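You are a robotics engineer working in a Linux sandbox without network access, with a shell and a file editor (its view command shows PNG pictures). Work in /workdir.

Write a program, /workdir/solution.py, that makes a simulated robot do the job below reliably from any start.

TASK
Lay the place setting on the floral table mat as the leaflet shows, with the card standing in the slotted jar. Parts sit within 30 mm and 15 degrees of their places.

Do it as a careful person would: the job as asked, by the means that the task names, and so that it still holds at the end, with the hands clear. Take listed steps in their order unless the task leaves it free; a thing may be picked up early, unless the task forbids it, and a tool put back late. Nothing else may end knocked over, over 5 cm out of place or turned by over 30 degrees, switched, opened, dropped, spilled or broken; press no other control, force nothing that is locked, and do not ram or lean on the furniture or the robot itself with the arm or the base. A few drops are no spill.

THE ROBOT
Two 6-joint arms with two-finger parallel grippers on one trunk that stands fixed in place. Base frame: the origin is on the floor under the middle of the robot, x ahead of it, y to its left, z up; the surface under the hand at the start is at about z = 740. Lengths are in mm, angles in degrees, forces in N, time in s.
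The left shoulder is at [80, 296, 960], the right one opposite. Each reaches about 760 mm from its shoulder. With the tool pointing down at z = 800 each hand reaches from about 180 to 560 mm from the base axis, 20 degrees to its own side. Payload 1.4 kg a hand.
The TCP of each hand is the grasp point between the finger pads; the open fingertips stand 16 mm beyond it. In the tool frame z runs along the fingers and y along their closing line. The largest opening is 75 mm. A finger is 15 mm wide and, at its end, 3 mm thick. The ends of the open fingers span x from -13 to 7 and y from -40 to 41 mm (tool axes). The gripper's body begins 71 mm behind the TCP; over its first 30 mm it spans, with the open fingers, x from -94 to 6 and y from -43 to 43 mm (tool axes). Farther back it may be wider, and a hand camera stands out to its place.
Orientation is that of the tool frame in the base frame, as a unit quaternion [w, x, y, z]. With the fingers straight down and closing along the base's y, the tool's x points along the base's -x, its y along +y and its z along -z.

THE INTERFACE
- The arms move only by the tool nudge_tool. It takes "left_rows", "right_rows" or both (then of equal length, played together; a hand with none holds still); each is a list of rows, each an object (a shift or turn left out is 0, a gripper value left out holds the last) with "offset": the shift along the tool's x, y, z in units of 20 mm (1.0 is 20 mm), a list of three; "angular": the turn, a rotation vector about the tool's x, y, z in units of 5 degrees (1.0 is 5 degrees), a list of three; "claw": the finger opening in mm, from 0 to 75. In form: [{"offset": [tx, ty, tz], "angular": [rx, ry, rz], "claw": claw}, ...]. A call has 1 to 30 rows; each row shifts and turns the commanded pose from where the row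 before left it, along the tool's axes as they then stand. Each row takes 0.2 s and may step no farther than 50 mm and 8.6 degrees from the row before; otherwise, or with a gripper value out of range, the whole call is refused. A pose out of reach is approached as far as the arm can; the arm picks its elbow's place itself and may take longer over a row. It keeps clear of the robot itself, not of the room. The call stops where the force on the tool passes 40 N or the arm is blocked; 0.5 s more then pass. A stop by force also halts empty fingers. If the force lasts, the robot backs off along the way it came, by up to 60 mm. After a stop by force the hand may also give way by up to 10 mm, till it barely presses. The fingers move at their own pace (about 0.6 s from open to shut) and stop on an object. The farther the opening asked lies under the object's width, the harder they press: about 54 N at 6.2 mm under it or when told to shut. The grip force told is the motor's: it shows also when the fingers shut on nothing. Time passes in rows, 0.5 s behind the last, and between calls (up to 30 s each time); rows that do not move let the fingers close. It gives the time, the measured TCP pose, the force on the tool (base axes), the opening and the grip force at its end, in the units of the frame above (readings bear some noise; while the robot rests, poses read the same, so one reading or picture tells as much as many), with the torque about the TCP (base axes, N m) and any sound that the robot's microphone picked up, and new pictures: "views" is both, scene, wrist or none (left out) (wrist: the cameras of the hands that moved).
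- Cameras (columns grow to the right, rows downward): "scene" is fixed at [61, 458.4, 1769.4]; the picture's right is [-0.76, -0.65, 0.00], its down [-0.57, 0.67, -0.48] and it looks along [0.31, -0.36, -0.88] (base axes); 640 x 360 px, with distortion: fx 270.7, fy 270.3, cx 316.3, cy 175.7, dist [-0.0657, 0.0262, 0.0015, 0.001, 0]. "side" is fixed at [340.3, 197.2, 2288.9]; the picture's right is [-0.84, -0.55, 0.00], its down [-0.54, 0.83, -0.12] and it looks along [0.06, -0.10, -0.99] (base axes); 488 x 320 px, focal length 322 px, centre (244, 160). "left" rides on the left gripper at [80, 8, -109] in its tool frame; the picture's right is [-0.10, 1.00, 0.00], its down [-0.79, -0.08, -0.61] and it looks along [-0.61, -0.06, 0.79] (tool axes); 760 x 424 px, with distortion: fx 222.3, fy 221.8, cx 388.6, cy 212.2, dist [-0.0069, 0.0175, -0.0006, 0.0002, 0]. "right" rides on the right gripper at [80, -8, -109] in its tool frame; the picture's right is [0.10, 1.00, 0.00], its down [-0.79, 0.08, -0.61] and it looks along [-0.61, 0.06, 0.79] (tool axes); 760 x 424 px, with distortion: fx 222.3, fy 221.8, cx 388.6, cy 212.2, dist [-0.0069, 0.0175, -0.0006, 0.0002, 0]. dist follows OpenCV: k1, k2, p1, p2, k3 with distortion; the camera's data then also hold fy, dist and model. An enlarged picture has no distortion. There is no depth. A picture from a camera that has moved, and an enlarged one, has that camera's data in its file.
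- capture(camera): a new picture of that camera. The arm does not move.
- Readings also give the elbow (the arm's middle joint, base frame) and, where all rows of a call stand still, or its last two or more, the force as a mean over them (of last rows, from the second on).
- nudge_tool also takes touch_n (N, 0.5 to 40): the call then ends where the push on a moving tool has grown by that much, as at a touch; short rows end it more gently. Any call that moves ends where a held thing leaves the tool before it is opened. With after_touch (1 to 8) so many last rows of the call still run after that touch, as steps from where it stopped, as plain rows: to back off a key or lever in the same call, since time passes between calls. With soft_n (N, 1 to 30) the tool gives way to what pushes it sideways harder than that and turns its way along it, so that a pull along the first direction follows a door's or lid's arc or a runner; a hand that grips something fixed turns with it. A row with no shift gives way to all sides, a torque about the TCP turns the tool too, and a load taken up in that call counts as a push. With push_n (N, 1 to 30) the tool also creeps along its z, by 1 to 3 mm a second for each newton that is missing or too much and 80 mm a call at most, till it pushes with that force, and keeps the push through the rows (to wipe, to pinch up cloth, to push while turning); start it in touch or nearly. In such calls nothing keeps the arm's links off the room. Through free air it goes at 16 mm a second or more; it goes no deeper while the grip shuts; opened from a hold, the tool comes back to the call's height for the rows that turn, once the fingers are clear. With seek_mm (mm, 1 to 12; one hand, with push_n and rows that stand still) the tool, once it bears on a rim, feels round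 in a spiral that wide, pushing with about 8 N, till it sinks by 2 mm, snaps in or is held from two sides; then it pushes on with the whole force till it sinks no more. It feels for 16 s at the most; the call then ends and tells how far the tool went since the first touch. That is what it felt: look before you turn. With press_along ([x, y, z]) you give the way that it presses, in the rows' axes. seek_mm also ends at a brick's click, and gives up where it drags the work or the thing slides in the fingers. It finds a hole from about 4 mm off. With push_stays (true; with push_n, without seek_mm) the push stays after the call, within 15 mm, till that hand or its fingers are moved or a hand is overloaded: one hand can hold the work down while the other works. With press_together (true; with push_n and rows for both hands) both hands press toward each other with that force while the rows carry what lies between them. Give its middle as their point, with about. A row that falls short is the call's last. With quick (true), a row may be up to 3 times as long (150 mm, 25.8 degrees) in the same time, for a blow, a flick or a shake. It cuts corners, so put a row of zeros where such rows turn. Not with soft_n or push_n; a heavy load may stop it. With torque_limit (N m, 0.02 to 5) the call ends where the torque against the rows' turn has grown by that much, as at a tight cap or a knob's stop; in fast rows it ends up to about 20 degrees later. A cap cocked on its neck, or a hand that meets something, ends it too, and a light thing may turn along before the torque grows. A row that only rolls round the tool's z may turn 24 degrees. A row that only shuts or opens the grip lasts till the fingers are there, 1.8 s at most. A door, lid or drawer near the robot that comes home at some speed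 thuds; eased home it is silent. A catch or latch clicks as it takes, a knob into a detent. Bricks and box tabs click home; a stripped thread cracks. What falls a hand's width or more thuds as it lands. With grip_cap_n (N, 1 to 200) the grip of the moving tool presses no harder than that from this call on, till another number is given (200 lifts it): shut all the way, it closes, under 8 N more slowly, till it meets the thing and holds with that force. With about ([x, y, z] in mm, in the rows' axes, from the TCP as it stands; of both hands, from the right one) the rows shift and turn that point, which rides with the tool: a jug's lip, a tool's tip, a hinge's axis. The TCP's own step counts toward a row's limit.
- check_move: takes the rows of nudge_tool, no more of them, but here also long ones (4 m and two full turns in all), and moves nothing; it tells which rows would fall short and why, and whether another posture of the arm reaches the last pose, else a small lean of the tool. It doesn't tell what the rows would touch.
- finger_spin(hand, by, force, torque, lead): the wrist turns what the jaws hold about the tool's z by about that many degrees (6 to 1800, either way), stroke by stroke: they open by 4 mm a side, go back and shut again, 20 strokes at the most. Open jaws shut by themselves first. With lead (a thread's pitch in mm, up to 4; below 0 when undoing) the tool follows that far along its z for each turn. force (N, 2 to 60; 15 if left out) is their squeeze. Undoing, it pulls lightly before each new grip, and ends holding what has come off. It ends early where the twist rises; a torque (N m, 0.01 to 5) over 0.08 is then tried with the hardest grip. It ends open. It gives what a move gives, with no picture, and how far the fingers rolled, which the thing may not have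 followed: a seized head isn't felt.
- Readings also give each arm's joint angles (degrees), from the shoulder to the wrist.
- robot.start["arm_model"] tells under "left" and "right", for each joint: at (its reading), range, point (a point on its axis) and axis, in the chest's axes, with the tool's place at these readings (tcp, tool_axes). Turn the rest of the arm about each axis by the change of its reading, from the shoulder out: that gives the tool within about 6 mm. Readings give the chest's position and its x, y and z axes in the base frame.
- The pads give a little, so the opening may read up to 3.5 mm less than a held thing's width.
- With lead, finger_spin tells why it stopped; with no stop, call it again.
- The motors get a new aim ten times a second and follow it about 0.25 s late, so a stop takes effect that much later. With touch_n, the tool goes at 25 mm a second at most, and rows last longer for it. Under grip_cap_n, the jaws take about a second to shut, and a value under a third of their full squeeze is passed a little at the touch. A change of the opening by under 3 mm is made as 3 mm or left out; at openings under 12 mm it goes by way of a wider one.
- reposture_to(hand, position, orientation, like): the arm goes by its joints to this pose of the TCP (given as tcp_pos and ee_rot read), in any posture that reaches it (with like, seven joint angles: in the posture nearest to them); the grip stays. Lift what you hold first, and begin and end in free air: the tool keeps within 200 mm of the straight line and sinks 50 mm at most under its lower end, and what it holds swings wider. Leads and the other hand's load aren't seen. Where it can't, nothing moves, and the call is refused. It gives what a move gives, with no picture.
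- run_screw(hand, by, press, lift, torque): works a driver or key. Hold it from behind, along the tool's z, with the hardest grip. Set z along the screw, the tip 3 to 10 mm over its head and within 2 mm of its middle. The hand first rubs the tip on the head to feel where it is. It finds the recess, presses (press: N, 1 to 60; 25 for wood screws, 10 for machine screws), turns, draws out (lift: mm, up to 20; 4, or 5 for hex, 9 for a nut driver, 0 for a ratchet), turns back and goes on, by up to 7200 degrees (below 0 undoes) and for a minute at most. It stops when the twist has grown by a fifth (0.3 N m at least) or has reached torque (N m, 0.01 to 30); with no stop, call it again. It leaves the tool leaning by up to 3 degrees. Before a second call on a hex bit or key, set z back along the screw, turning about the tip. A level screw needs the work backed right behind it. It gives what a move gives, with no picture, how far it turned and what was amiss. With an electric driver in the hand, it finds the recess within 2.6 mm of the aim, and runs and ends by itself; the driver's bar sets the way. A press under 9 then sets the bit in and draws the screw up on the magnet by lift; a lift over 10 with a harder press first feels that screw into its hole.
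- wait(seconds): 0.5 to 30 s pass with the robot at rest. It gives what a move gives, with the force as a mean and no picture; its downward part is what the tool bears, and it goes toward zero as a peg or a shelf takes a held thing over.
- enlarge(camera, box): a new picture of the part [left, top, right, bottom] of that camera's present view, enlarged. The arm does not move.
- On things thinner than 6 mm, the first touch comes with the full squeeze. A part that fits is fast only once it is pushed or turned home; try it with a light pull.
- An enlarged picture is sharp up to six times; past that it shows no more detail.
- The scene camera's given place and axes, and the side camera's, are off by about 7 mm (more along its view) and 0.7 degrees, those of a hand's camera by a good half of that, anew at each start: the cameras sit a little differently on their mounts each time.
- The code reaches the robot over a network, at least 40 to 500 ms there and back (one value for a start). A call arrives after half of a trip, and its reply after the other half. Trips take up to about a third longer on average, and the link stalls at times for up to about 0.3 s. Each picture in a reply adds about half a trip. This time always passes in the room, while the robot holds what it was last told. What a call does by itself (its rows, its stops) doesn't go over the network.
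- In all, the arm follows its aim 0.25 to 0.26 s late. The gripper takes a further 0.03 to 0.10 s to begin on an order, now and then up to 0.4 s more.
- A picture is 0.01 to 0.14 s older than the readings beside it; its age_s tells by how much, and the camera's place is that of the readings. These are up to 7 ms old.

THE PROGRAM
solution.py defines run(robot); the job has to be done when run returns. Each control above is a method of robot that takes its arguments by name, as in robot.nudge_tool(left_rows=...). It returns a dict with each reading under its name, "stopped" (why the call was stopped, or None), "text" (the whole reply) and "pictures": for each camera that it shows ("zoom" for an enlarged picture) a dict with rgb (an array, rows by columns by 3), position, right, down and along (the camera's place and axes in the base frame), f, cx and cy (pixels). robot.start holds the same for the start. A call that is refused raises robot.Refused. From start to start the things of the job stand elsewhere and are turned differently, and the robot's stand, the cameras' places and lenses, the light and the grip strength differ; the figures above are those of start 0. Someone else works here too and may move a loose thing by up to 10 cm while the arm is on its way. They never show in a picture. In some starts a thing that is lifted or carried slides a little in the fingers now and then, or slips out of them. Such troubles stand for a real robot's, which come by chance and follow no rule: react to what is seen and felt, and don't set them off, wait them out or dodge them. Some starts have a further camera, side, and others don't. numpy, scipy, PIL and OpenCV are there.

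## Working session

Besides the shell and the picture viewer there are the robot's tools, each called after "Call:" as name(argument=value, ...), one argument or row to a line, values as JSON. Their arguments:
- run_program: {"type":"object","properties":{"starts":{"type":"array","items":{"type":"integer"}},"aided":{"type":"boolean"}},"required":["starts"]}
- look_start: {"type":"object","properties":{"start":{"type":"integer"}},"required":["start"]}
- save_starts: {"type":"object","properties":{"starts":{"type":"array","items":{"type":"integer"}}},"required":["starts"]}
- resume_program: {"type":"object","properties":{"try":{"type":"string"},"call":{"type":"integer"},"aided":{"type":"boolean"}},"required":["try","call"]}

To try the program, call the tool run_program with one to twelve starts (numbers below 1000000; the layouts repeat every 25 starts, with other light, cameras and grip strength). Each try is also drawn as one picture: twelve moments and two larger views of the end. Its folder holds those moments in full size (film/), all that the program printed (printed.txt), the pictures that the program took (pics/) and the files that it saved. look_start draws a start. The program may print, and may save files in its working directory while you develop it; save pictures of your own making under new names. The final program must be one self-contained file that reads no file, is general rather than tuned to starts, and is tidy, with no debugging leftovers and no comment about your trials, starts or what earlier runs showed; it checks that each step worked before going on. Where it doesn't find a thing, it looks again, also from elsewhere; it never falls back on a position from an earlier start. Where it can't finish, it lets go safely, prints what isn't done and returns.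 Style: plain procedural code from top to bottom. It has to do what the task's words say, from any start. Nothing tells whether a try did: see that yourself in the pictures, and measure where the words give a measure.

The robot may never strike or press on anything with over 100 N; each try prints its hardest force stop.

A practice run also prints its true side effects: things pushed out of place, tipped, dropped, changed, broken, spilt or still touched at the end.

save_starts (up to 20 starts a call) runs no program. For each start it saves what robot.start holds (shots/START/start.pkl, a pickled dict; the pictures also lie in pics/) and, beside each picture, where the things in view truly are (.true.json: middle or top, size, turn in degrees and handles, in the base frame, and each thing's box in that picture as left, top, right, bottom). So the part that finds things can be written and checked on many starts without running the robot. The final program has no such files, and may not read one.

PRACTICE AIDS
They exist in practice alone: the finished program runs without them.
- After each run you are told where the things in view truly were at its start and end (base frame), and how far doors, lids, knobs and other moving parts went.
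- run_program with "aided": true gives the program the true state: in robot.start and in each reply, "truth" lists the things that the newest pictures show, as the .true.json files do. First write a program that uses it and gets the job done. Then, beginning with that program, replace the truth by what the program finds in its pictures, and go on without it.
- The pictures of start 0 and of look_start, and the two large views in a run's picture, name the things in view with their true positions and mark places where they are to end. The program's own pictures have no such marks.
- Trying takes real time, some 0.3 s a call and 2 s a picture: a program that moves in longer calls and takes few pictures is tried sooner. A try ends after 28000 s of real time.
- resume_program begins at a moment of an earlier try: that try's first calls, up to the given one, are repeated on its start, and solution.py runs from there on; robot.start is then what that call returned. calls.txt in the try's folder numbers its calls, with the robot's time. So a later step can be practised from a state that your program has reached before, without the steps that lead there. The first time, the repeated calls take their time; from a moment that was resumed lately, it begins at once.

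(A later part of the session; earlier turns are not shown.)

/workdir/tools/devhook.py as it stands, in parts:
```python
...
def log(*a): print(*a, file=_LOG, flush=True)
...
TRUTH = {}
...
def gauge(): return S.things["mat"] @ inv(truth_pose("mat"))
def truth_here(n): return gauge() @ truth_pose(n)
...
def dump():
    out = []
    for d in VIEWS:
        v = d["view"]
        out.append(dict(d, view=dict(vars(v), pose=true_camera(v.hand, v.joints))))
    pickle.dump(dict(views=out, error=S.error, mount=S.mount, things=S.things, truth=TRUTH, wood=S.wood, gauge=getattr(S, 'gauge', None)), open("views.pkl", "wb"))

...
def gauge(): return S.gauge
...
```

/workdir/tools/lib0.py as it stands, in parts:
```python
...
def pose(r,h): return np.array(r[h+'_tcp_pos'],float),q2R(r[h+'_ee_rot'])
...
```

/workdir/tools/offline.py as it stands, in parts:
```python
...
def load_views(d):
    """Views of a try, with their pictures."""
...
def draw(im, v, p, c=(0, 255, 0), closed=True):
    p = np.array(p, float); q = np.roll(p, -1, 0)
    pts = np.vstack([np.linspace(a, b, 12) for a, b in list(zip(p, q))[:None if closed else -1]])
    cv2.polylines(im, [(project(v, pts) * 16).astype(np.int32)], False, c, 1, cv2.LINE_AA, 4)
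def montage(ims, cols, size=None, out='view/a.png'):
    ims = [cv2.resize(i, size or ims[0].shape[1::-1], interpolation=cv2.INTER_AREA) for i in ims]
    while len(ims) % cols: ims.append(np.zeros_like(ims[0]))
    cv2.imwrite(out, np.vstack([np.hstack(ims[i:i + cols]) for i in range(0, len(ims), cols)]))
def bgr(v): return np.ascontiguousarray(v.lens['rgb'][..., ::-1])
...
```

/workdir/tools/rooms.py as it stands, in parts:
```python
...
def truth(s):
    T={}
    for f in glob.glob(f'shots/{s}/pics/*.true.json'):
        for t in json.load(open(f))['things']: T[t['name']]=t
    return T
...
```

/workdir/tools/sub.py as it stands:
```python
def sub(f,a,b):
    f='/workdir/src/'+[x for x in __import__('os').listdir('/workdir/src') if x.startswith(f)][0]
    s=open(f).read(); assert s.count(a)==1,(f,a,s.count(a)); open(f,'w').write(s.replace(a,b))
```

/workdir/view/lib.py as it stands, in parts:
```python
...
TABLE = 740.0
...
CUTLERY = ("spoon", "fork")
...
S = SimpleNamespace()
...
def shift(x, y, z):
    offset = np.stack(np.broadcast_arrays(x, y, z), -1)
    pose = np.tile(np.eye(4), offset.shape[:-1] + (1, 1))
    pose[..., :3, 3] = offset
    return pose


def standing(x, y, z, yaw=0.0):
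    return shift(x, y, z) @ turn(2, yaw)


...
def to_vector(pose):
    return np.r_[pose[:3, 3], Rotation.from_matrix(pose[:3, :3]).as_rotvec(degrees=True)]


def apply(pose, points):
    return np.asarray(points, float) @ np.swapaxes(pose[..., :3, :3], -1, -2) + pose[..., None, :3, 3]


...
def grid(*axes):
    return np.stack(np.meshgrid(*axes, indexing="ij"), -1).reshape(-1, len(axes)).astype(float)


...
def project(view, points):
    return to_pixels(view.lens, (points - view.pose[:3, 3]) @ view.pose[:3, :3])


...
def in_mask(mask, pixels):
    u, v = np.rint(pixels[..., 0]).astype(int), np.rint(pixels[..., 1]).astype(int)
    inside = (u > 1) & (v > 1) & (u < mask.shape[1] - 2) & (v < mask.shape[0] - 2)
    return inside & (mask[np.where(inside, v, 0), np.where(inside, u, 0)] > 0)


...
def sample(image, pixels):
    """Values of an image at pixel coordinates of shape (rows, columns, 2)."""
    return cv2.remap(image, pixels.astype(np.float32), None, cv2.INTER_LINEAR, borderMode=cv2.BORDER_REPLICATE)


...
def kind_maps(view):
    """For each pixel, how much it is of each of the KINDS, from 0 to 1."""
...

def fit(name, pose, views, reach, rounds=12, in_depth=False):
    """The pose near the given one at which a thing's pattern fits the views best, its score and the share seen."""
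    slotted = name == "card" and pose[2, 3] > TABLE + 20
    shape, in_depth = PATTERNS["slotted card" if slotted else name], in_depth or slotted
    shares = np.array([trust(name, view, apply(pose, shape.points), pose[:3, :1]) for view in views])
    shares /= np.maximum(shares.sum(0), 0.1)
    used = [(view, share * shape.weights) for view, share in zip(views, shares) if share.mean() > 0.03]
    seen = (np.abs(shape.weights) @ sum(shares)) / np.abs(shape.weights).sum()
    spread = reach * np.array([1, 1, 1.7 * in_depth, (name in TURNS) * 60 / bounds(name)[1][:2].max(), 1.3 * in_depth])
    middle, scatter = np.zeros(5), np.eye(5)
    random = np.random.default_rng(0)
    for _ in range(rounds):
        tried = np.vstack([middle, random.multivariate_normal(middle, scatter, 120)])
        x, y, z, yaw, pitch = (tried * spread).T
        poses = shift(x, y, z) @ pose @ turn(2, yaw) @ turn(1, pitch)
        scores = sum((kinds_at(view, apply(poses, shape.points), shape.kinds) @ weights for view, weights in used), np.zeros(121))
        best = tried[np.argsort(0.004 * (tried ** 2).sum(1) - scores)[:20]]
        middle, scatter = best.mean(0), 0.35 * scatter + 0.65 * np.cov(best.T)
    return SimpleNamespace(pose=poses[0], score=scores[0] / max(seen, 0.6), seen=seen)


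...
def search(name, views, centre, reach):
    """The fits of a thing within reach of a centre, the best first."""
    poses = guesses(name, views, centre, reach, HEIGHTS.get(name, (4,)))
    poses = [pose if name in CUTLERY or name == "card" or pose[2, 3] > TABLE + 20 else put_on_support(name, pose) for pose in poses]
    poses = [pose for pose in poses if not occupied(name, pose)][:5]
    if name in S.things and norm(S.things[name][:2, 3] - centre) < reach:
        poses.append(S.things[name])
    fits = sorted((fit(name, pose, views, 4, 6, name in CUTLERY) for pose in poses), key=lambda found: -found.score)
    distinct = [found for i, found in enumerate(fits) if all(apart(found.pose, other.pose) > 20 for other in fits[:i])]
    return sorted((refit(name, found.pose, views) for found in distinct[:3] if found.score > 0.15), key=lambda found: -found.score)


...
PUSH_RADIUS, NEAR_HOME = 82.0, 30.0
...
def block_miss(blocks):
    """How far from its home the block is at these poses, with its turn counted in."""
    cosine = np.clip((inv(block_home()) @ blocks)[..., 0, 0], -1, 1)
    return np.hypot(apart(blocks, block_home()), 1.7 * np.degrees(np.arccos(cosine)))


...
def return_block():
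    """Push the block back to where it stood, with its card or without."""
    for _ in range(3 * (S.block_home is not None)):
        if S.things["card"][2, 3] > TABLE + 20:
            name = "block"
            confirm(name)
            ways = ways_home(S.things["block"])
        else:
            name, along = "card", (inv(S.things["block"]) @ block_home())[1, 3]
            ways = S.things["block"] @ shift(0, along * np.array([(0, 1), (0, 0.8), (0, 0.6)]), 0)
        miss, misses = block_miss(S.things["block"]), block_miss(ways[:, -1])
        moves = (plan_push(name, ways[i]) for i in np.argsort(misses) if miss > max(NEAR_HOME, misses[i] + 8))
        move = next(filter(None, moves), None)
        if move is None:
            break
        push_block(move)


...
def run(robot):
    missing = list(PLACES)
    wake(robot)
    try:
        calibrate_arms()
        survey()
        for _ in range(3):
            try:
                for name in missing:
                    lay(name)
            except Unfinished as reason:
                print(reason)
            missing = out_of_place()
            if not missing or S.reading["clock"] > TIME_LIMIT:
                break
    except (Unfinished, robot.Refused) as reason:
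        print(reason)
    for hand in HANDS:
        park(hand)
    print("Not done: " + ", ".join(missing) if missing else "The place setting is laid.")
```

Call:
run_program(
  starts=[126,139,142,143,144,145,147,148],
  aided=true,
)

```text
start 126: the program ran to its end; ended at 1086 s after 332 calls; force stops 0; side effects: none; picture: runs/035_start126/film.png
truly, at the start (base frame, mm): blue-rimmed plate middle [329.0, 330.0, 780.0], turned -61.0 degrees; small lattice plate middle [289.0, -454.0, 780.0], turned -111.0 degrees; blue floral bowl middle [541.0, -349.0, 774.0], turned -22.0 degrees; bamboo fork middle [784.0, 195.0, 746.0], turned -57.0 degrees; bamboo spoon middle [568.0, 407.0, 764.0], turned -8.0 degrees; green glass middle [708.0, -473.0, 790.0], turned -43.0 degrees; slotted jar middle [581.0, 233.0, 761.0], turned -110.0 degrees; green-edged card middle [687.0, 182.0, 774.0], turned -111.0 degrees; plate riser middle [329.0, 330.0, 755.0], turned -61.0 degrees; floral table mat middle [416.0, -50.0, 742.0], turned -90.0 degrees; cutlery rest middle [600.0, 418.0, 749.0], turned -88.0 degrees; card block middle [687.0, 182.0, 750.0], turned -111.0 degrees; plate riser middle [289.0, -454.0, 755.0], turned -111.0 degrees
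truly, at the end (base frame, mm): blue-rimmed plate middle [394.0, -49.0, 755.0], turned -80.0 degrees; small lattice plate middle [393.0, -44.0, 759.0], turned -109.0 degrees; blue floral bowl middle [402.0, -54.0, 786.0], turned 21.0 degrees; bamboo fork middle [367.0, 131.0, 751.0], turned -90.0 degrees; bamboo spoon middle [370.0, -230.0, 751.0], turned -90.0 degrees; green glass middle [537.0, -220.0, 795.0], turned 7.0 degrees; slotted jar middle [536.0, 116.0, 766.0], turned -84.0 degrees; green-edged card middle [535.0, 122.0, 802.0], turned -84.0 degrees; card block middle [696.0, 176.0, 750.0], turned -116.0 degrees; plate riser middle [289.0, -454.0, 755.0], turned -111.0 degrees; place setting leaflet middle [758.0, -143.0, 873.0], turned -89.0 degrees; cutlery rest middle [600.0, 418.0, 749.0], turned -88.0 degrees; floral table mat middle [416.0, -50.0, 742.0], turned -90.0 degrees; plate riser middle [329.0, 330.0, 755.0], turned -61.0 degrees
The place setting is laid.

start 139: the program ran to its end; ended at 1238 s after 372 calls; force stops 1, the hardest at 40 N; side effects: none; picture: runs/035_start139/film.png
truly, at the start (base frame, mm): blue-rimmed plate middle [318.0, 407.0, 780.0], turned -74.0 degrees; small lattice plate middle [289.0, -357.0, 780.0], turned -103.0 degrees; blue floral bowl middle [505.0, -322.0, 774.0], turned -90.0 degrees; bamboo fork middle [676.0, 529.0, 746.0], turned 6.0 degrees; bamboo spoon middle [532.0, 549.0, 764.0], turned -179.0 degrees; green glass middle [624.0, -468.0, 790.0], turned 5.0 degrees; slotted jar middle [536.0, 336.0, 761.0], turned -82.0 degrees; green-edged card middle [621.0, 344.0, 774.0], turned -113.0 degrees; plate riser middle [318.0, 407.0, 755.0], turned -74.0 degrees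; floral table mat middle [366.0, 50.0, 742.0], turned -90.0 degrees; cutlery rest middle [558.0, 513.0, 749.0], turned -92.0 degrees; card block middle [621.0, 344.0, 750.0], turned -113.0 degrees; plate riser middle [289.0, -357.0, 755.0], turned -103.0 degrees
truly, at the end (base frame, mm): blue-rimmed plate middle [347.0, 52.0, 755.0], turned -65.0 degrees; small lattice plate middle [344.0, 59.0, 759.0], turned -92.0 degrees; blue floral bowl middle [341.0, 49.0, 786.0], turned -23.0 degrees; bamboo fork middle [313.0, 227.0, 751.0], turned -90.0 degrees; bamboo spoon middle [313.0, -133.0, 751.0], turned -90.0 degrees; green glass middle [486.0, -124.0, 795.0], turned 65.0 degrees; slotted jar middle [485.0, 223.0, 766.0], turned -87.0 degrees; green-edged card middle [485.0, 217.0, 802.0], turned -87.0 degrees; card block middle [614.0, 345.0, 750.0], turned -113.0 degrees; place setting leaflet middle [718.0, 50.0, 873.0], turned -87.0 degrees; plate riser middle [289.0, -357.0, 755.0], turned -103.0 degrees; cutlery rest middle [558.0, 513.0, 749.0], turned -92.0 degrees; plate riser middle [318.0, 407.0, 755.0], turned -74.0 degrees; floral table mat middle [366.0, 50.0, 742.0], turned -90.0 degrees
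The place setting is laid.

start 142: the program ran to its end; ended at 1044 s after 324 calls; force stops 0; side effects: none; picture: runs/035_start142/film.png
truly, at the start (base frame, mm): blue-rimmed plate middle [277.0, 394.0, 780.0], turned -77.0 degrees; small lattice plate middle [254.0, -368.0, 780.0], turned -97.0 degrees; blue floral bowl middle [494.0, -313.0, 774.0], turned 89.0 degrees; bamboo fork middle [512.0, 453.0, 764.0], turned 179.0 degrees; bamboo spoon middle [566.0, 453.0, 764.0], turned 179.0 degrees; green glass middle [493.0, -451.0, 790.0], turned -36.0 degrees; slotted jar middle [540.0, 316.0, 761.0], turned -176.0 degrees; green-edged card middle [710.0, 232.0, 774.0], turned -103.0 degrees; plate riser middle [254.0, -368.0, 755.0], turned -97.0 degrees; floral table mat middle [366.0, 0.0, 742.0], turned -90.0 degrees; place setting leaflet middle [721.0, -68.0, 873.0], turned -92.0 degrees; cutlery rest middle [539.0, 450.0, 749.0], turned -91.0 degrees
truly, at the end (base frame, mm): blue-rimmed plate middle [344.0, 3.0, 755.0], turned -88.0 degrees; small lattice plate middle [339.0, 7.0, 759.0], turned -85.0 degrees; blue floral bowl middle [344.0, 2.0, 786.0], turned 144.0 degrees; bamboo fork middle [317.0, 178.0, 751.0], turned -90.0 degrees; bamboo spoon middle [315.0, -181.0, 751.0], turned -90.0 degrees; green glass middle [485.0, -169.0, 795.0], turned 4.0 degrees; slotted jar middle [487.0, 166.0, 766.0], turned 93.0 degrees; green-edged card middle [489.0, 164.0, 802.0], turned -87.0 degrees; card block middle [714.0, 232.0, 750.0], turned -91.0 degrees; plate riser middle [254.0, -368.0, 755.0], turned -97.0 degrees; place setting leaflet middle [721.0, -68.0, 873.0], turned -92.0 degrees; cutlery rest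 middle [539.0, 450.0, 749.0], turned -91.0 degrees
The place setting is laid.

start 143: the program ran to its end; ended at 987 s after 306 calls; force stops 0; side effects: none; picture: runs/035_start143/film.png
truly, at the start (base frame, mm): blue-rimmed plate middle [325.0, 352.0, 780.0], turned -103.0 degrees; small lattice plate middle [271.0, -479.0, 780.0], turned -122.0 degrees; blue floral bowl middle [535.0, -430.0, 774.0], turned -169.0 degrees; bamboo fork middle [534.0, 382.0, 764.0], turned 177.0 degrees; bamboo spoon middle [588.0, 380.0, 764.0], turned 177.0 degrees; green glass middle [474.0, -619.0, 790.0], turned 150.0 degrees; slotted jar middle [741.0, 327.0, 761.0], turned 118.0 degrees; green-edged card middle [571.0, 217.0, 774.0], turned -94.0 degrees; floral table mat middle [366.0, -100.0, 742.0], turned -90.0 degrees; card block middle [571.0, 217.0, 750.0], turned -94.0 degrees; cutlery rest middle [561.0, 378.0, 749.0], turned -93.0 degrees; place setting leaflet middle [675.0, -91.0, 873.0], turned -86.0 degrees
truly, at the end (base frame, mm): blue-rimmed plate middle [341.0, -99.0, 755.0], turned -123.0 degrees; small lattice plate middle [341.0, -102.0, 759.0], turned -69.0 degrees; blue floral bowl middle [344.0, -101.0, 786.0], turned -104.0 degrees; bamboo fork middle [315.0, 82.0, 751.0], turned -90.0 degrees; bamboo spoon middle [318.0, -282.0, 751.0], turned -90.0 degrees; green glass middle [484.0, -270.0, 795.0], turned -169.0 degrees; slotted jar middle [484.0, 72.0, 766.0], turned 89.0 degrees; green-edged card middle [484.0, 69.0, 802.0], turned -90.0 degrees; card block middle [561.0, 218.0, 750.0], turned -94.0 degrees; cutlery rest middle [561.0, 378.0, 749.0], turned -93.0 degrees; plate riser middle [271.0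, -479.0, 755.0], turned -122.0 degrees; plate riser middle [325.0, 352.0, 755.0], turned -103.0 degrees; place setting leaflet middle [675.0, -91.0, 873.0], turned -86.0 degrees; floral table mat middle [366.0, -100.0, 742.0], turned -90.0 degrees
The place setting is laid.

start 144: the program ran to its end; ended at 1026 s after 319 calls; force stops 0; side effects: none; picture: runs/035_start144/film.png
truly, at the start (base frame, mm): blue-rimmed plate middle [281.0, 351.0, 780.0], turned -88.0 degrees; small lattice plate middle [243.0, -392.0, 780.0], turned -84.0 degrees; blue floral bowl middle [516.0, -313.0, 774.0], turned 47.0 degrees; bamboo fork middle [517.0, 492.0, 746.0], turned -18.0 degrees; bamboo spoon middle [672.0, 408.0, 749.0], turned -93.0 degrees; green glass middle [460.0, -505.0, 790.0], turned 113.0 degrees; slotted jar middle [523.0, 286.0, 761.0], turned -69.0 degrees; green-edged card middle [657.0, 286.0, 774.0], turned -93.0 degrees; plate riser middle [281.0, 351.0, 755.0], turned -88.0 degrees; plate riser middle [243.0, -392.0, 755.0], turned -84.0 degrees; floral table mat middle [366.0, 0.0, 742.0], turned -90.0 degrees; cutlery rest middle [571.0, 461.0, 749.0], turned -109.0 degrees; card block middle [657.0, 286.0, 750.0], turned -93.0 degrees
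truly, at the end (base frame, mm): blue-rimmed plate middle [347.0, 0.0, 755.0], turned -108.0 degrees; small lattice plate middle [346.0, -4.0, 759.0], turned -73.0 degrees; blue floral bowl middle [348.0, -5.0, 786.0], turned 92.0 degrees; bamboo fork middle [311.0, 183.0, 751.0], turned -90.0 degrees; bamboo spoon middle [315.0, -178.0, 751.0], turned -90.0 degrees; green glass middle [486.0, -171.0, 795.0], turned 152.0 degrees; slotted jar middle [485.0, 172.0, 766.0], turned -88.0 degrees; green-edged card middle [484.0, 173.0, 802.0], turned -88.0 degrees; card block middle [658.0, 289.0, 750.0], turned -93.0 degrees; cutlery rest middle [572.0, 461.0, 749.0], turned -109.0 degrees; plate riser middle [243.0, -392.0, 755.0], turned -84.0 degrees; plate riser middle [281.0, 351.0, 755.0], turned -88.0 degrees; place setting leaflet middle [725.0, 0.0, 873.0], turned -90.0 degrees; floral table mat middle [366.0, 0.0, 742.0], turned -90.0 degrees
The place setting is laid.

start 145: the program ran to its end; ended at 1199 s after 350 calls; force stops 0; side effects: none; picture: runs/035_start145/film.png
truly, at the start (base frame, mm): blue-rimmed plate middle [277.0, 475.0, 780.0], turned -64.0 degrees; small lattice plate middle [244.0, -301.0, 780.0], turned -83.0 degrees; blue floral bowl middle [626.0, -252.0, 774.0], turned -177.0 degrees; bamboo fork middle [452.0, 215.0, 751.0], turned 117.0 degrees; bamboo spoon middle [586.0, 592.0, 751.0], turned -5.0 degrees; green glass middle [512.0, -455.0, 790.0], turned -31.0 degrees; slotted jar middle [517.0, 359.0, 761.0], turned -64.0 degrees; green-edged card middle [641.0, 363.0, 774.0], turned -107.0 degrees; plate riser middle [244.0, -301.0, 755.0], turned -83.0 degrees; floral table mat middle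 [366.0, 50.0, 742.0], turned -90.0 degrees; cutlery rest middle [539.0, 537.0, 749.0], turned -77.0 degrees; card block middle [641.0, 363.0, 750.0], turned -107.0 degrees
truly, at the end (base frame, mm): blue-rimmed plate middle [341.0, 51.0, 755.0], turned -53.0 degrees; small lattice plate middle [341.0, 48.0, 759.0], turned -61.0 degrees; blue floral bowl middle [343.0, 49.0, 786.0], turned -117.0 degrees; bamboo fork middle [315.0, 228.0, 751.0], turned -89.0 degrees; bamboo spoon middle [314.0, -130.0, 751.0], turned -89.0 degrees; green glass middle [485.0, -116.0, 795.0], turned 9.0 degrees; slotted jar middle [485.0, 220.0, 766.0], turned -89.0 degrees; green-edged card middle [486.0, 216.0, 802.0], turned -88.0 degrees; card block middle [611.0, 357.0, 750.0], turned -106.0 degrees; cutlery rest middle [539.0, 537.0, 749.0], turned -77.0 degrees; plate riser middle [244.0, -301.0, 755.0], turned -83.0 degrees; place setting leaflet middle [709.0, 65.0, 873.0], turned -91.0 degrees; plate riser middle [277.0, 475.0, 755.0], turned -64.0 degrees; floral table mat middle [366.0, 50.0, 742.0], turned -90.0 degrees
The place setting is laid.

start 147: the program ran to its end; ended at 1283 s after 375 calls; force stops 0; side effects: none; picture: runs/035_start147/film.png
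truly, at the start (base frame, mm): blue-rimmed plate middle [301.0, 375.0, 780.0], turned -97.0 degrees; small lattice plate middle [291.0, -425.0, 780.0], turned -98.0 degrees; blue floral bowl middle [576.0, -366.0, 774.0], turned -178.0 degrees; bamboo fork middle [782.0, 326.0, 746.0], turned -61.0 degrees; bamboo spoon middle [569.0, 373.0, 764.0], turned 176.0 degrees; green glass middle [636.0, -517.0, 790.0], turned 128.0 degrees; slotted jar middle [578.0, 230.0, 761.0], turned -74.0 degrees; green-edged card middle [675.0, 308.0, 774.0], turned -122.0 degrees; floral table mat middle [416.0, -50.0, 742.0], turned -90.0 degrees; cutlery rest middle [542.0, 371.0, 749.0], turned -94.0 degrees; plate riser middle [291.0, -425.0, 755.0], turned -98.0 degrees
truly, at the end (base frame, mm): blue-rimmed plate middle [397.0, -58.0, 755.0], turned -118.0 degrees; small lattice plate middle [394.0, -61.0, 759.0], turned -97.0 degrees; blue floral bowl middle [400.0, -54.0, 786.0], turned -125.0 degrees; bamboo fork middle [369.0, 127.0, 751.0], turned -90.0 degrees; bamboo spoon middle [362.0, -232.0, 751.0], turned -90.0 degrees; green glass middle [538.0, -218.0, 795.0], turned -172.0 degrees; slotted jar middle [540.0, 118.0, 766.0], turned -88.0 degrees; green-edged card middle [540.0, 122.0, 802.0], turned -88.0 degrees; card block middle [696.0, 321.0, 750.0], turned -114.0 degrees; plate riser middle [291.0, -425.0, 755.0], turned -98.0 degrees; cutlery rest middle [542.0, 371.0, 749.0], turned -94.0 degrees; place setting leaflet middle [751.0, -34.0, 873.0], turned -93.0 degrees
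The place setting is laid.

start 148: the program ran to its end; ended at 1188 s after 354 calls; force stops 0; side effects: none; picture: runs/035_start148/film.png
truly, at the start (base frame, mm): blue-rimmed plate middle [302.0, 308.0, 780.0], turned -91.0 degrees; small lattice plate middle [318.0, -443.0, 780.0], turned -80.0 degrees; blue floral bowl middle [593.0, -451.0, 774.0], turned -95.0 degrees; bamboo fork middle [706.0, 396.0, 750.0], turned 97.0 degrees; bamboo spoon middle [458.0, 85.0, 751.0], turned -116.0 degrees; green glass middle [729.0, -523.0, 790.0], turned 128.0 degrees; slotted jar middle [500.0, 271.0, 761.0], turned -100.0 degrees; green-edged card middle [725.0, 185.0, 774.0], turned -99.0 degrees; floral table mat middle [416.0, -100.0, 742.0], turned -90.0 degrees; plate riser middle [318.0, -443.0, 755.0], turned -80.0 degrees; place setting leaflet middle [722.0, -101.0, 873.0], turned -87.0 degrees
truly, at the end (base frame, mm): blue-rimmed plate middle [398.0, -87.0, 755.0], turned -92.0 degrees; small lattice plate middle [396.0, -93.0, 759.0], turned -20.0 degrees; blue floral bowl middle [402.0, -102.0, 786.0], turned -35.0 degrees; bamboo fork middle [370.0, 80.0, 751.0], turned -90.0 degrees; bamboo spoon middle [367.0, -281.0, 751.0], turned -90.0 degrees; green glass middle [536.0, -270.0, 795.0], turned -162.0 degrees; slotted jar middle [540.0, 70.0, 766.0], turned -88.0 degrees; green-edged card middle [541.0, 59.0, 802.0], turned -88.0 degrees; card block middle [671.0, 168.0, 750.0], turned -71.0 degrees; cutlery rest middle [633.0, 358.0, 749.0], turned -82.0 degrees; plate riser middle [318.0, -443.0, 755.0], turned -80.0 degrees; plate riser middle [302.0, 308.0, 755.0], turned -91.0 degrees; place setting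 leaflet middle [722.0, -101.0, 873.0], turned -87.0 degrees; floral table mat middle [416.0, -100.0, 742.0], turned -90.0 degrees
the card is not to be found
The place setting is laid.
```

```bash
cd /workdir; grep -v '^#' runs/035_start148/log.txt | sed -n '/jar DONE/,$p' | cut -c1-210; python3 tools/jumps.py runs/035_*; grep -a -B8 -A6 'stopped in' runs/035_start139/log.txt | cut -c1-330
```

```text
lay @237 jar DONE off [ 1. -2.  0.  1.] (15s)
search @241 card v2 0.71 seen1.0 [726 190 747  -9] err[1 0 0] yaw-0 next[0.25, 0.24] (4s)
plan_move @241 card        l c 115 last q[ 0 71 54 -1 37 42]->[-9 51 79 29 60 72] mis50 lean14 at[-0. 32. 46.] out0 (32s)
make_room @241 card False (0s)
glance @244 card none (0s)
take @248 card True width 0.8 (0s)
glance @252 jar 0.25 seen0.8 moved[2. 1.] [540  73 745   7] err[ 1 -1  0] yaw6 (0s)
search @256 jar v2 0.61 seen1.0 [539  75 745   2] err[0 0 0] yaw1 next[0.37] (2s)
slot_card @261 True (5s)
search @267 card v2 NONE (2s)
search @274 card v3 0.34 seen1.0 [561 120 747  48] err[ 20  57 -28] yaw45 next[0.22, 0.2] (3s)
search @278 card v2 0.22 seen0.9 [532  84 747  -1] err[ -9  20 -28] yaw-3 next[] (2s)
search @295 card v8 0.25 seen1.0 [326 128 747  17] err[-215   65  -28] yaw14 next[0.24, 0.21] (6s)
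search @313 card v8 0.26 seen1.0 [393 122 747  32] err[-148   59  -28] yaw29 next[0.24, 0.24] (4s)
search @338 mat v3 0.95 seen0.9 [419 -96 745   0] err[2 0 0] yaw-0 next[0.3, 0.2] (2s)
search @342 card v2 0.67 seen1.0 [540  62 776   1] err[-1 -1  2] yaw-1 next[] (2s)
search @346 glass v2 0.56 seen1.0 [ 536 -266  745    0] err[-1 -1  0] next[] (1s)
search @350 small plate v2 0.55 seen0.9 [397 -87 749   0] err[0 2 0] next[] (1s)
out_of_place @350 [] (16s)
cpu 389.723572182
block believed [664.7 180.  740.    0.    0.   18.7] home [726.3 185.1 740.    0.    0.   -9.3]
   PEEK  block ([671.0, 168.0, 750.0], 'yaw', -71.0, 'tilt', 0, [740.0, 760.0])
035_start126 
035_start139 
035_start142 
035_start143 
035_start144 
035_start145 
035_start147 fork@194-197 30mm 1deg
035_start148 
#201 t725 l n2 [657.5 485.4 796.6] miss [-1.2 -0.5 -3.2] q [ 13.  68.  50.  37.  -1. 111.] F [0.3, 0.6, -0.4] op 30.6 0.1   
#202 t726 l n2 [657.9 486.3 799.2] miss [-0.8  0.4 -0.6] q [ 13.  68.  48.  39.  -1. 111.] F [-0.3, -0.1, -0.7] op 30.6 0.0   
#203 enlarge {'camera': 'left', 'box': [73, 0, 544, 263]}
glance @203 fork 0.92 seen0.7 moved[-1.  2.] [679 528 740  96] err[2 2 0] yaw-0 (1s)
#204 t727 l n1 [658.3 487.1 800.3] miss [ 0.6 -0.1  0.5] q [ 13.  68.  48.  39.  -1. 111.] F [0.8, 0.3, 0.0] op 30.6 0.1   
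#205 t730 l n12 [677.2 493.2 768.8] miss [0.5 0.7 9.5] q [ 14.  80.  32.  42.  -1. 111.] F [-3.4, -1.1, 2.1] op 30.6 1.0   
#206 t732 l n4 [678.4 494.5 766.4] miss [ 1.7  2.  15. ] q [ 14.  80.  32.  42.  -1. 111.] F [-6.7, -2.7, 7.0] op 20.5 0.4   
#207 t732 l n1 [687.8 497.7 773.8] miss [11.1  5.1 22.4] q [ 14.  80.  33.  39.  -2. 111.] F [-0.3, -1.8, 3.1] op 0.0 38.7 {'grip_cap_n': 200}  
#208 t733 l n1 [687.6 497.8 770. ] miss [10.9  5.2 18.6] q [ 14.  80.  32.  39.  -2. 111.] F [-1.0, -0.9, 1.1] op 29.9 0.0  stopped in row 1 (left hand): the force on the tool passed its limit at 40 N (the readings are from after the stop); the commanded pose is now the measured one 
#209 reposture_to {'hand': 'left', 'position': [688.4, 499.9, 763.3999999999999], 'like': [-13.6, 80.5, 0.0, 31.9, 39.1, 92.0, -111.4], 'orientation': [0.09897718838681235, 0.7278322539959533, 0.6398525309854536, 0.22594792500423816]}
#210 t736 l n7 [655.4 486.  798.3] miss [-2.3 -1.3 -1.5] q [ 13.  68.  50.  38.  -1. 111.] F [-6.4, -1.0, 0.6] op 27.0 0.0   
take @210 fork False width 27.0 (0s)
#211 t740 l n9 [622.7 428.9 866.8] miss [ 0.2 -1.7 -1.7] q [ -1.  57.  70.  22. -42.  92.] F [1.2, -0.2, -1.2] op 27.0 0.0   
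#212 enlarge {'camera': 'left', 'box': [13, 0, 488, 265]}
#213 t744 l n12 [550.8 559.8 933.6] miss [ 2.   1.2 -2.1] q [ 19.  37.  82.  19. -20.  55.] F [0.9, 0.3, 0.6] op 27.0 0.3   
```

```bash
cd /workdir; cat > /tmp/s1.py <<'EOF'
import glob,re,numpy as np
R=[]
for f in sorted(glob.glob('/workdir/runs/0[23]*/log.txt')):
    L=open(f,errors='ignore').read().split('\n')
    for i,l in enumerate(L):
        m=re.match(r'take @(\d+) (spoon|fork) (True|False)',l)
        if not m: continue
        j=i
        while j>i-9 and not re.search(r' op (19|20|21)\.\d',L[j]): j-=1
        if j==i-9: continue
        k=re.search(r'miss \[(.*?)\]',L[j-1]); 
        if not k: continue
        R.append((np.array(k[1].split(),float),m[3],f.split('/')[3],m[1],'FAILED' in ' '.join(L[i:i+5])))
R.sort(key=lambda r:-r[0][2])
for r in R[:22]: print(r)
print(len(R),[r for r in R[22:] if r[1]=='False'])
EOF
python3 /tmp/s1.py; cat > /tmp/v9.py <<'EOF'
exec(open('/workdir/tools/offline.py').read())
vs,D=load_views('runs/035_start148'); S.gauge=D['gauge']; S.wood=D['wood']
ims=[]
for v in vs:
    if v.call in (252,265,267,340,342) or v.tag=='card' and 258<v.call<268:
        im=bgr(v); draw(im,v,apply(v.things['card'] if 'card' in v.things else v.things['jar'],[(0,-40,0),(0,40,0),(0,40,55),(0,-40,55)])); ims.append(im); print(v.call,v.tag,to_vector(v.things.get('card',np.eye(4))),v.truth['card'])
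montage(ims,3,(500,280))
EOF
python3 /tmp/v9.py
```

```text
(array([ 3. ,  0.2, 10.4]), 'False', '030_start72', '205', False)
(array([0.5, 0.7, 9.5]), 'False', '035_start139', '210', False)
(array([ 2. , -2.6,  8.8]), 'True', '030_start72', '266', False)
(array([ 2.1, -3.1,  8.7]), 'True', '035_start139', '233', False)
(array([-3.2, -1.2,  8.4]), 'False', '033_start114', '206', False)
(array([ 1.7, -2.8,  8.3]), 'True', '031_start25', '149', False)
(array([0.3, 3.2, 8.1]), 'True', '033_start114', '225', False)
(array([-0.3,  6. ,  7.9]), 'False', '033_start116', '158', False)
(array([-2.7,  2.2,  7.8]), 'False', '020_start39', '185', False)
(array([1.1, 2.1, 7.3]), 'False', '030_start6', '283', False)
(array([0.9, 0.9, 7.3]), 'True', '031_start25', '171', False)
(array([-3.1, -2.5,  7. ]), 'True', '033_start103', '157', False)
(array([ 2.5, -0.1,  6.4]), 'True', '033_start102', '160', False)
(array([ 2.4, -0.4,  6.4]), 'True', '033_start116', '194', False)
(array([ 2. , -2.4,  6.3]), 'True', '033_start103', '174', False)
(array([-0.6,  0.4,  6.2]), 'True', '035_start139', '270', False)
(array([-2.7, -2.1,  5.7]), 'True', '031_start30', '162', False)
(array([ 0.4, -0.4,  5.2]), 'True', '020_start27', '147', False)
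(array([2. , 0.8, 5.2]), 'True', '031_start30', '182', False)
(array([-0.2, -1.5,  5.2]), 'True', '033_start104', '175', False)
(array([ 1. , -2.5,  5. ]), 'True', '035_start126', '199', False)
(array([1. , 0.4, 4.8]), 'False', '030_start6', '702', False)
193 [(array([2. , 1.5, 3.9]), 'False', '030_start6', '742', False), (array([0.1, 1.6, 3.8]), 'False', '022_start41', '124', False), (array([ 0.3, -1.5,  3.6]), 'False', '030_start6', '147', False), (array([-0.4, -1. ,  3.1]), 'False', '030_start6', '510', False), (array([ 1.9, -0.6,  2.7]), 'False', '030_start6', '449', False), (array([1.2, 0.4, 2.6]), 'False', '022_start67', '160', False), (array([ 0.7, -1.1,  2.2]), 'False', '030_start6', '581', False), (array([-0.5, -0.8,  1.5]), 'False', '030_start6', '674', False), (array([-0.7,  0.8,  1.4]), 'False', '030_start6', '496', False), (array([0.8, 0.8, 1.4]), 'False', '030_start6', '660', False), (array([ 1.4, -1.7,  1.3]), 'False', '030_start6', '549', False), (array([-1.1, -2.3,  1.2]), 'False', '030_start6', '464', False), (array([-2.2,  0.6,  0.8]), 'False', '030_start6', '616', False), (array([-3.7,  0.6,  0.6]), 'False', '022_start41', '145', False), (array([-0.6, -0.7,  0.6]), 'False', '030_start6', '630', False), (array([0.4, 1.7, 0.5]), 'False', '030_start6', '729', False), (array([0.1, 0.4, 0.4]), 'False', '030_start6', '523', False), (array([ 0.6, -1.7,  0.2]), 'False', '030_start6', '716', False), (array([ 1. , -1. , -0.4]), 'False', '030_start6', '480', False), (array([-1.3, -1.3, -0.6]), 'False', '030_start6', '644', False), (array([-1.5,  0.6, -1.2]), 'False', '030_start6', '536', False), (array([-0.6, -0.8, -1.9]), 'False', '030_start6', '565', False), (array([-1.5, -0.3, -2.2]), 'False', '030_start6', '688', False), (array([-6.5, -1.7, -9. ]), 'False',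 '022_start41', '165', False), (array([-4.7, -3. , -9.6]), 'False', '030_start6', '127', False)]
252 glance jar [0. 0. 0. 0. 0. 0.] {'name': 'green-edged card', 'centre': [516.0, 59.0, 838.0], 'size': [80.0, 1.0, 55.0], 'yaw': -89.0, 'tilt': 0, 'foot_top_z': [810.0, 865.0]}
265 card [539.1  74.1 775.    0.    0.    2.1] {'name': 'green-edged card', 'centre': [541.0, 59.0, 802.0], 'size': [80.0, 1.0, 55.0], 'yaw': -88.0, 'tilt': 0, 'foot_top_z': [775.0, 830.0]}
267 card [539.1  74.1 775.    0.    0.    2.1] {'name': 'green-edged card', 'centre': [541.0, 59.0, 802.0], 'size': [80.0, 1.0, 55.0], 'yaw': -88.0, 'tilt': 0, 'foot_top_z': [775.0, 830.0]}
340 card [539.1  74.1 775.    0.    0.    2.1] {'name': 'green-edged card', 'centre': [541.0, 59.0, 802.0], 'size': [80.0, 1.0, 55.0], 'yaw': -88.0, 'tilt': 0, 'foot_top_z': [775.0, 830.0]}
342 card [539.1  74.1 775.    0.    0.    2.1] {'name': 'green-edged card', 'centre': [541.0, 59.0, 802.0], 'size': [80.0, 1.0, 55.0], 'yaw': -88.0, 'tilt': 0, 'foot_top_z': [775.0, 830.0]}
```

View /workdir/view/a.png

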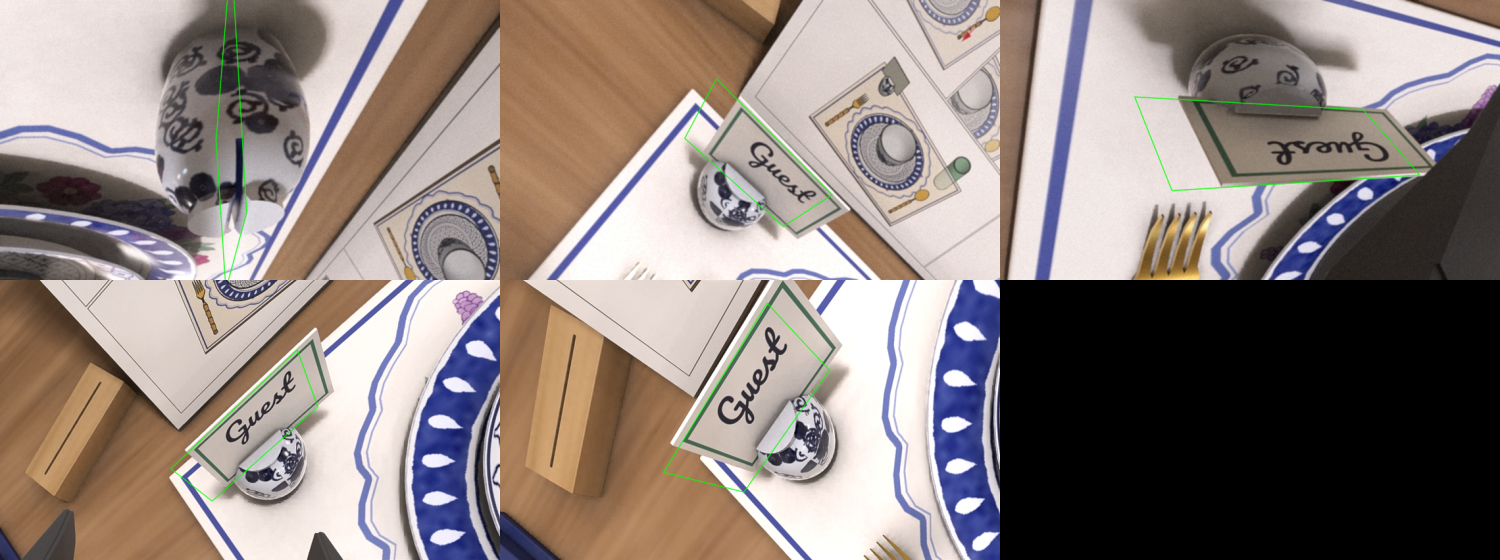

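```bash
cd /workdir; python3 - <<'EOF'
exec(open('tools/sub.py').read())
sub('50','''        poses.append(S.things[name])
''','''        poses += list(S.things[name] @ shift(0, np.arange(-18, 19, 9) if in_jar(name, S.things[name]) else [0], 0))
''')
sub('50','''def fit(name, pose, views, reach, rounds=12, in_depth=False):''','''def in_jar(name, pose):
    return name == "card" and pose[2, 3] > TABLE + 20


def fit(name, pose, views, reach, rounds=12, in_depth=False):''')
sub('50','''    slotted = name == "card" and pose[2, 3] > TABLE + 20
''','''    slotted = in_jar(name, pose)
''')
sub('80','''        if S.things["card"][2, 3] > TABLE + 20:''','''        if in_jar("card", S.things["card"]):''')
sub('90','''                break
    except (Unf''','''                break
        if block_miss(S.things["block"]) > NEAR_HOME:
            return_block()
    except (Unf''')
EOF
cat > /tmp/c1.py <<'EOF'
exec(open('/workdir/tools/offline.py').read())
for d in sorted(glob.glob('runs/03[35]_*')):
    if '118' in d: continue
    vs,D=load_views(d); S.gauge=D['gauge']; S.wood=D['wood']
    c=[v for v in vs if v.tag=='card' and 'card' in v.things and v.things['card'][2,3]>760]
    out=d[5:]
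    for a,b in zip(c[::2],c[1::2]):
        S.things=dict(a.things); TRUTH.update(b.truth); f=search('card',[a,b],a.things['card'][:2,3],50)
        out+=" | "+(f"{f[0].score:.2f} {(f[0].pose-truth_here('card'))[:3,3].round()}" if f else 'NONE')
    print(out,flush=True); del vs
EOF
python3 /tmp/c1.py
```

```text
033_start102 | 0.71 [-0.  1.  1.] | 0.67 [-4.  1. -0.]
033_start103 | 0.59 [-2.  0.  4.] | 0.67 [-1. -1.  0.]
033_start104 | 0.71 [0. 1. 1.] | 0.75 [0. 1. 2.]
033_start114 | 0.74 [0. 2. 2.] | 0.77 [-0.  2.  2.]
033_start115 | 0.61 [-0. -0.  1.] | 0.48 [-1. -0. -1.]
033_start116 | 0.65 [-1.  0.  2.] | 0.59 [-3. -3.  0.]
033_start121 | 0.70 [-1. -1.  2.] | 0.70 [-1. -1.  2.]
035_start126 | 0.71 [-1. -1.  1.] | 0.61 [-1.  1.  2.]
035_start139 | 0.69 [ 0. -1.  3.] | 0.66 [-0.  0.  2.]
035_start142 | 0.71 [1. 3. 1.] | 0.68 [-2.  2.  2.]
035_start143 | 0.69 [-1.  1. -1.] | 0.68 [-1.  1.  4.]
035_start144 | 0.71 [-1. -2.  1.] | 0.77 [-0. -1.  2.]
035_start145 | 0.56 [0. 4. 0.] | 0.73 [-1.  1.  1.]
035_start147 | 0.75 [-4.  3. -0.] | 0.57 [-5.  7.  0.]
035_start148 | 0.63 [-2. -2.  0.] | 0.67 [-1. -1.  2.]
```

```bash
cd /workdir; cat > /tmp/f1.py <<'EOF'
exec(open('/workdir/tools/offline.py').read())
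out={'fork':[], 'spoon':[]}; ims=[]
xs=np.arange(-100,101,0.5); ys=np.arange(-32,32.1,0.25)
for d in sorted(glob.glob('runs/03[35]_*'))+['runs/022_start67']:
    if '118' in d: continue
    vs,D=load_views(d); S.gauge=D['gauge']; S.wood=D['wood']
    for v in vs:
        for n in CUTLERY:
            if v.tag in (n,) and n in v.truth and (v.truth[n]['tilt']==0 or v.truth[n]['tilt']>170):
                t=v.truth[n]; c=t['centre']; T=gauge()@standing(c[0],c[1],c[2]-6.5,t['yaw']+90+180*(t['tilt']>90))
                P=apply(T,grid(xs,ys,[6.5])).reshape(len(xs),len(ys),3); px=project(v,P)
                if in_mask(v.free,px[::10,100:160:10]).mean()<0.97: continue
                e=apply(inv(T),[v.pose[:3,3]])[0]
                out[n].append(dict(d=d,call=v.call,eye=e,rgb=sample(v.rgb,px).astype(np.uint8),maps=sample(kind_maps(v)[...,:2].copy(),px),flip=t['tilt']>90,z=T[2,3]))
    del vs
pickle.dump(out,open('/tmp/cut.pkl','wb'))
for n in CUTLERY:
    o=sorted(out[n],key=lambda o:-abs(o['eye'][1]/o['eye'][2])); print(n,len(o))
    for k in o[:6]+[k for k in o if k['flip']][:3]:
        im=np.ascontiguousarray(k['rgb'][...,::-1].transpose(1,0,2)); 
        if k['eye'][1]<0: im=im[::-1].copy()
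        im=cv2.resize(im,(500,160)); cv2.line(im,(0,80),(500,80),(0,255,0),1); cv2.putText(im,f"{abs(k['eye'][1]/k['eye'][2]):.2f} {k['flip']}",(3,15),0,0.5,(0,0,255)); ims.append(im)
montage(ims,3)
EOF
python3 /tmp/f1.py
```

```text
spoon 102
fork 114
```

View /workdir/view/a.png

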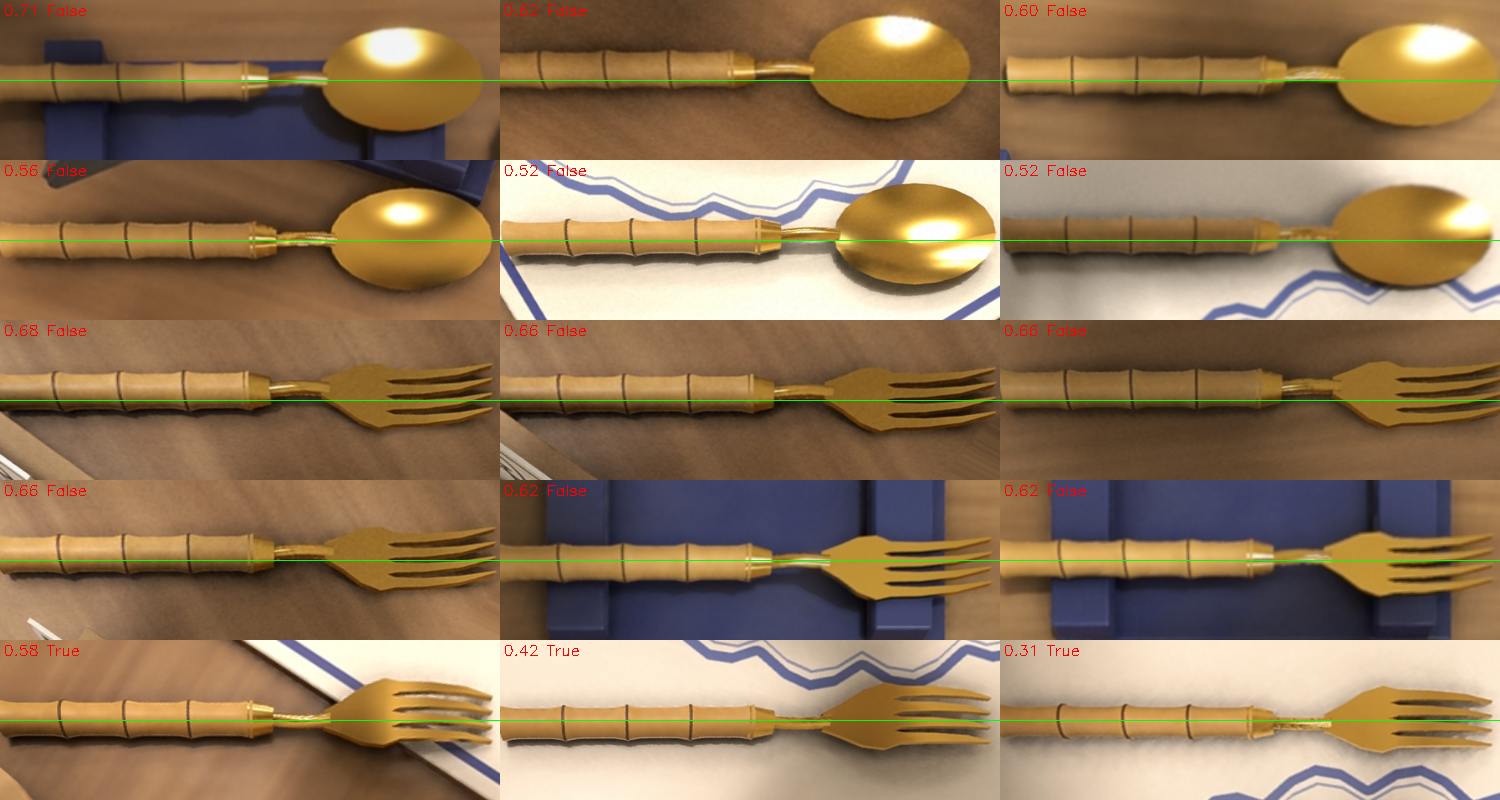

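```bash
cd /workdir; for d in runs/03[135]_*; do case $d in *start118|*start34) continue;; esac; echo "== $d"; grep -av '^#' $d/log.txt | grep -a 'FAILED\|NONE\|False\|NO VIEW\|push_block\|set_aside' | grep -av 'make_room.*False' | cut -c1-60 | tr '\n' ';' | sed 's/ ([0-9]*s)//g'; echo; done
```

```text
== runs/031_start25

== runs/031_start30

== runs/031_start32

== runs/031_start33
push_block @340 left goal [641. 271. -24.] dir [ 0.7 -0.1 -0;
== runs/031_start35
set_down @239 FAILED;come_to @250 FAILED;
== runs/031_start36

== runs/031_start37

== runs/033_start102

== runs/033_start103

== runs/033_start104

== runs/033_start114
take @206 fork False width 30.0;
== runs/033_start115

== runs/033_start116
take @158 spoon False width 30.0;search @280 card v2 NONE;
== runs/033_start121

== runs/035_start126
plan_move @173 fork NONE;push_block @187 left goal [716. 251. -21.] dir [ 0.7  0.  -0;push_block @281 left goal [689. 180. -22.] dir [ 0.6  0.2 -0;push_block @313 left goal [694. 178. -21.] dir [ 0.6 -0.1 -0;
== runs/035_start139
take @210 fork False width 27.0;come_to @250 FAILED;
== runs/035_start142
push_block @301 left goal [713. 236.   3.] dir [ 0.7 -0.1 -0;
== runs/035_start143
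carry @170 FAILED;
== runs/035_start144
push_block @298 left goal [656. 290.  -2.] dir [ 0.6 -0.  -0;
== runs/035_start145
set_aside @103 fork True;
== runs/035_start147
plan_move @189 fork NONE;push_block @205 left goal [650. 271. -32.] dir [ 0.6  0.2 -0;push_block @232 left goal [687. 339. -18.] dir [ 0.5  0.  -0;push_block @355 left goal [689. 320. -24.] dir [ 0.6  0.1 -0;
== runs/035_start148
search @267 card v2 NONE;
```

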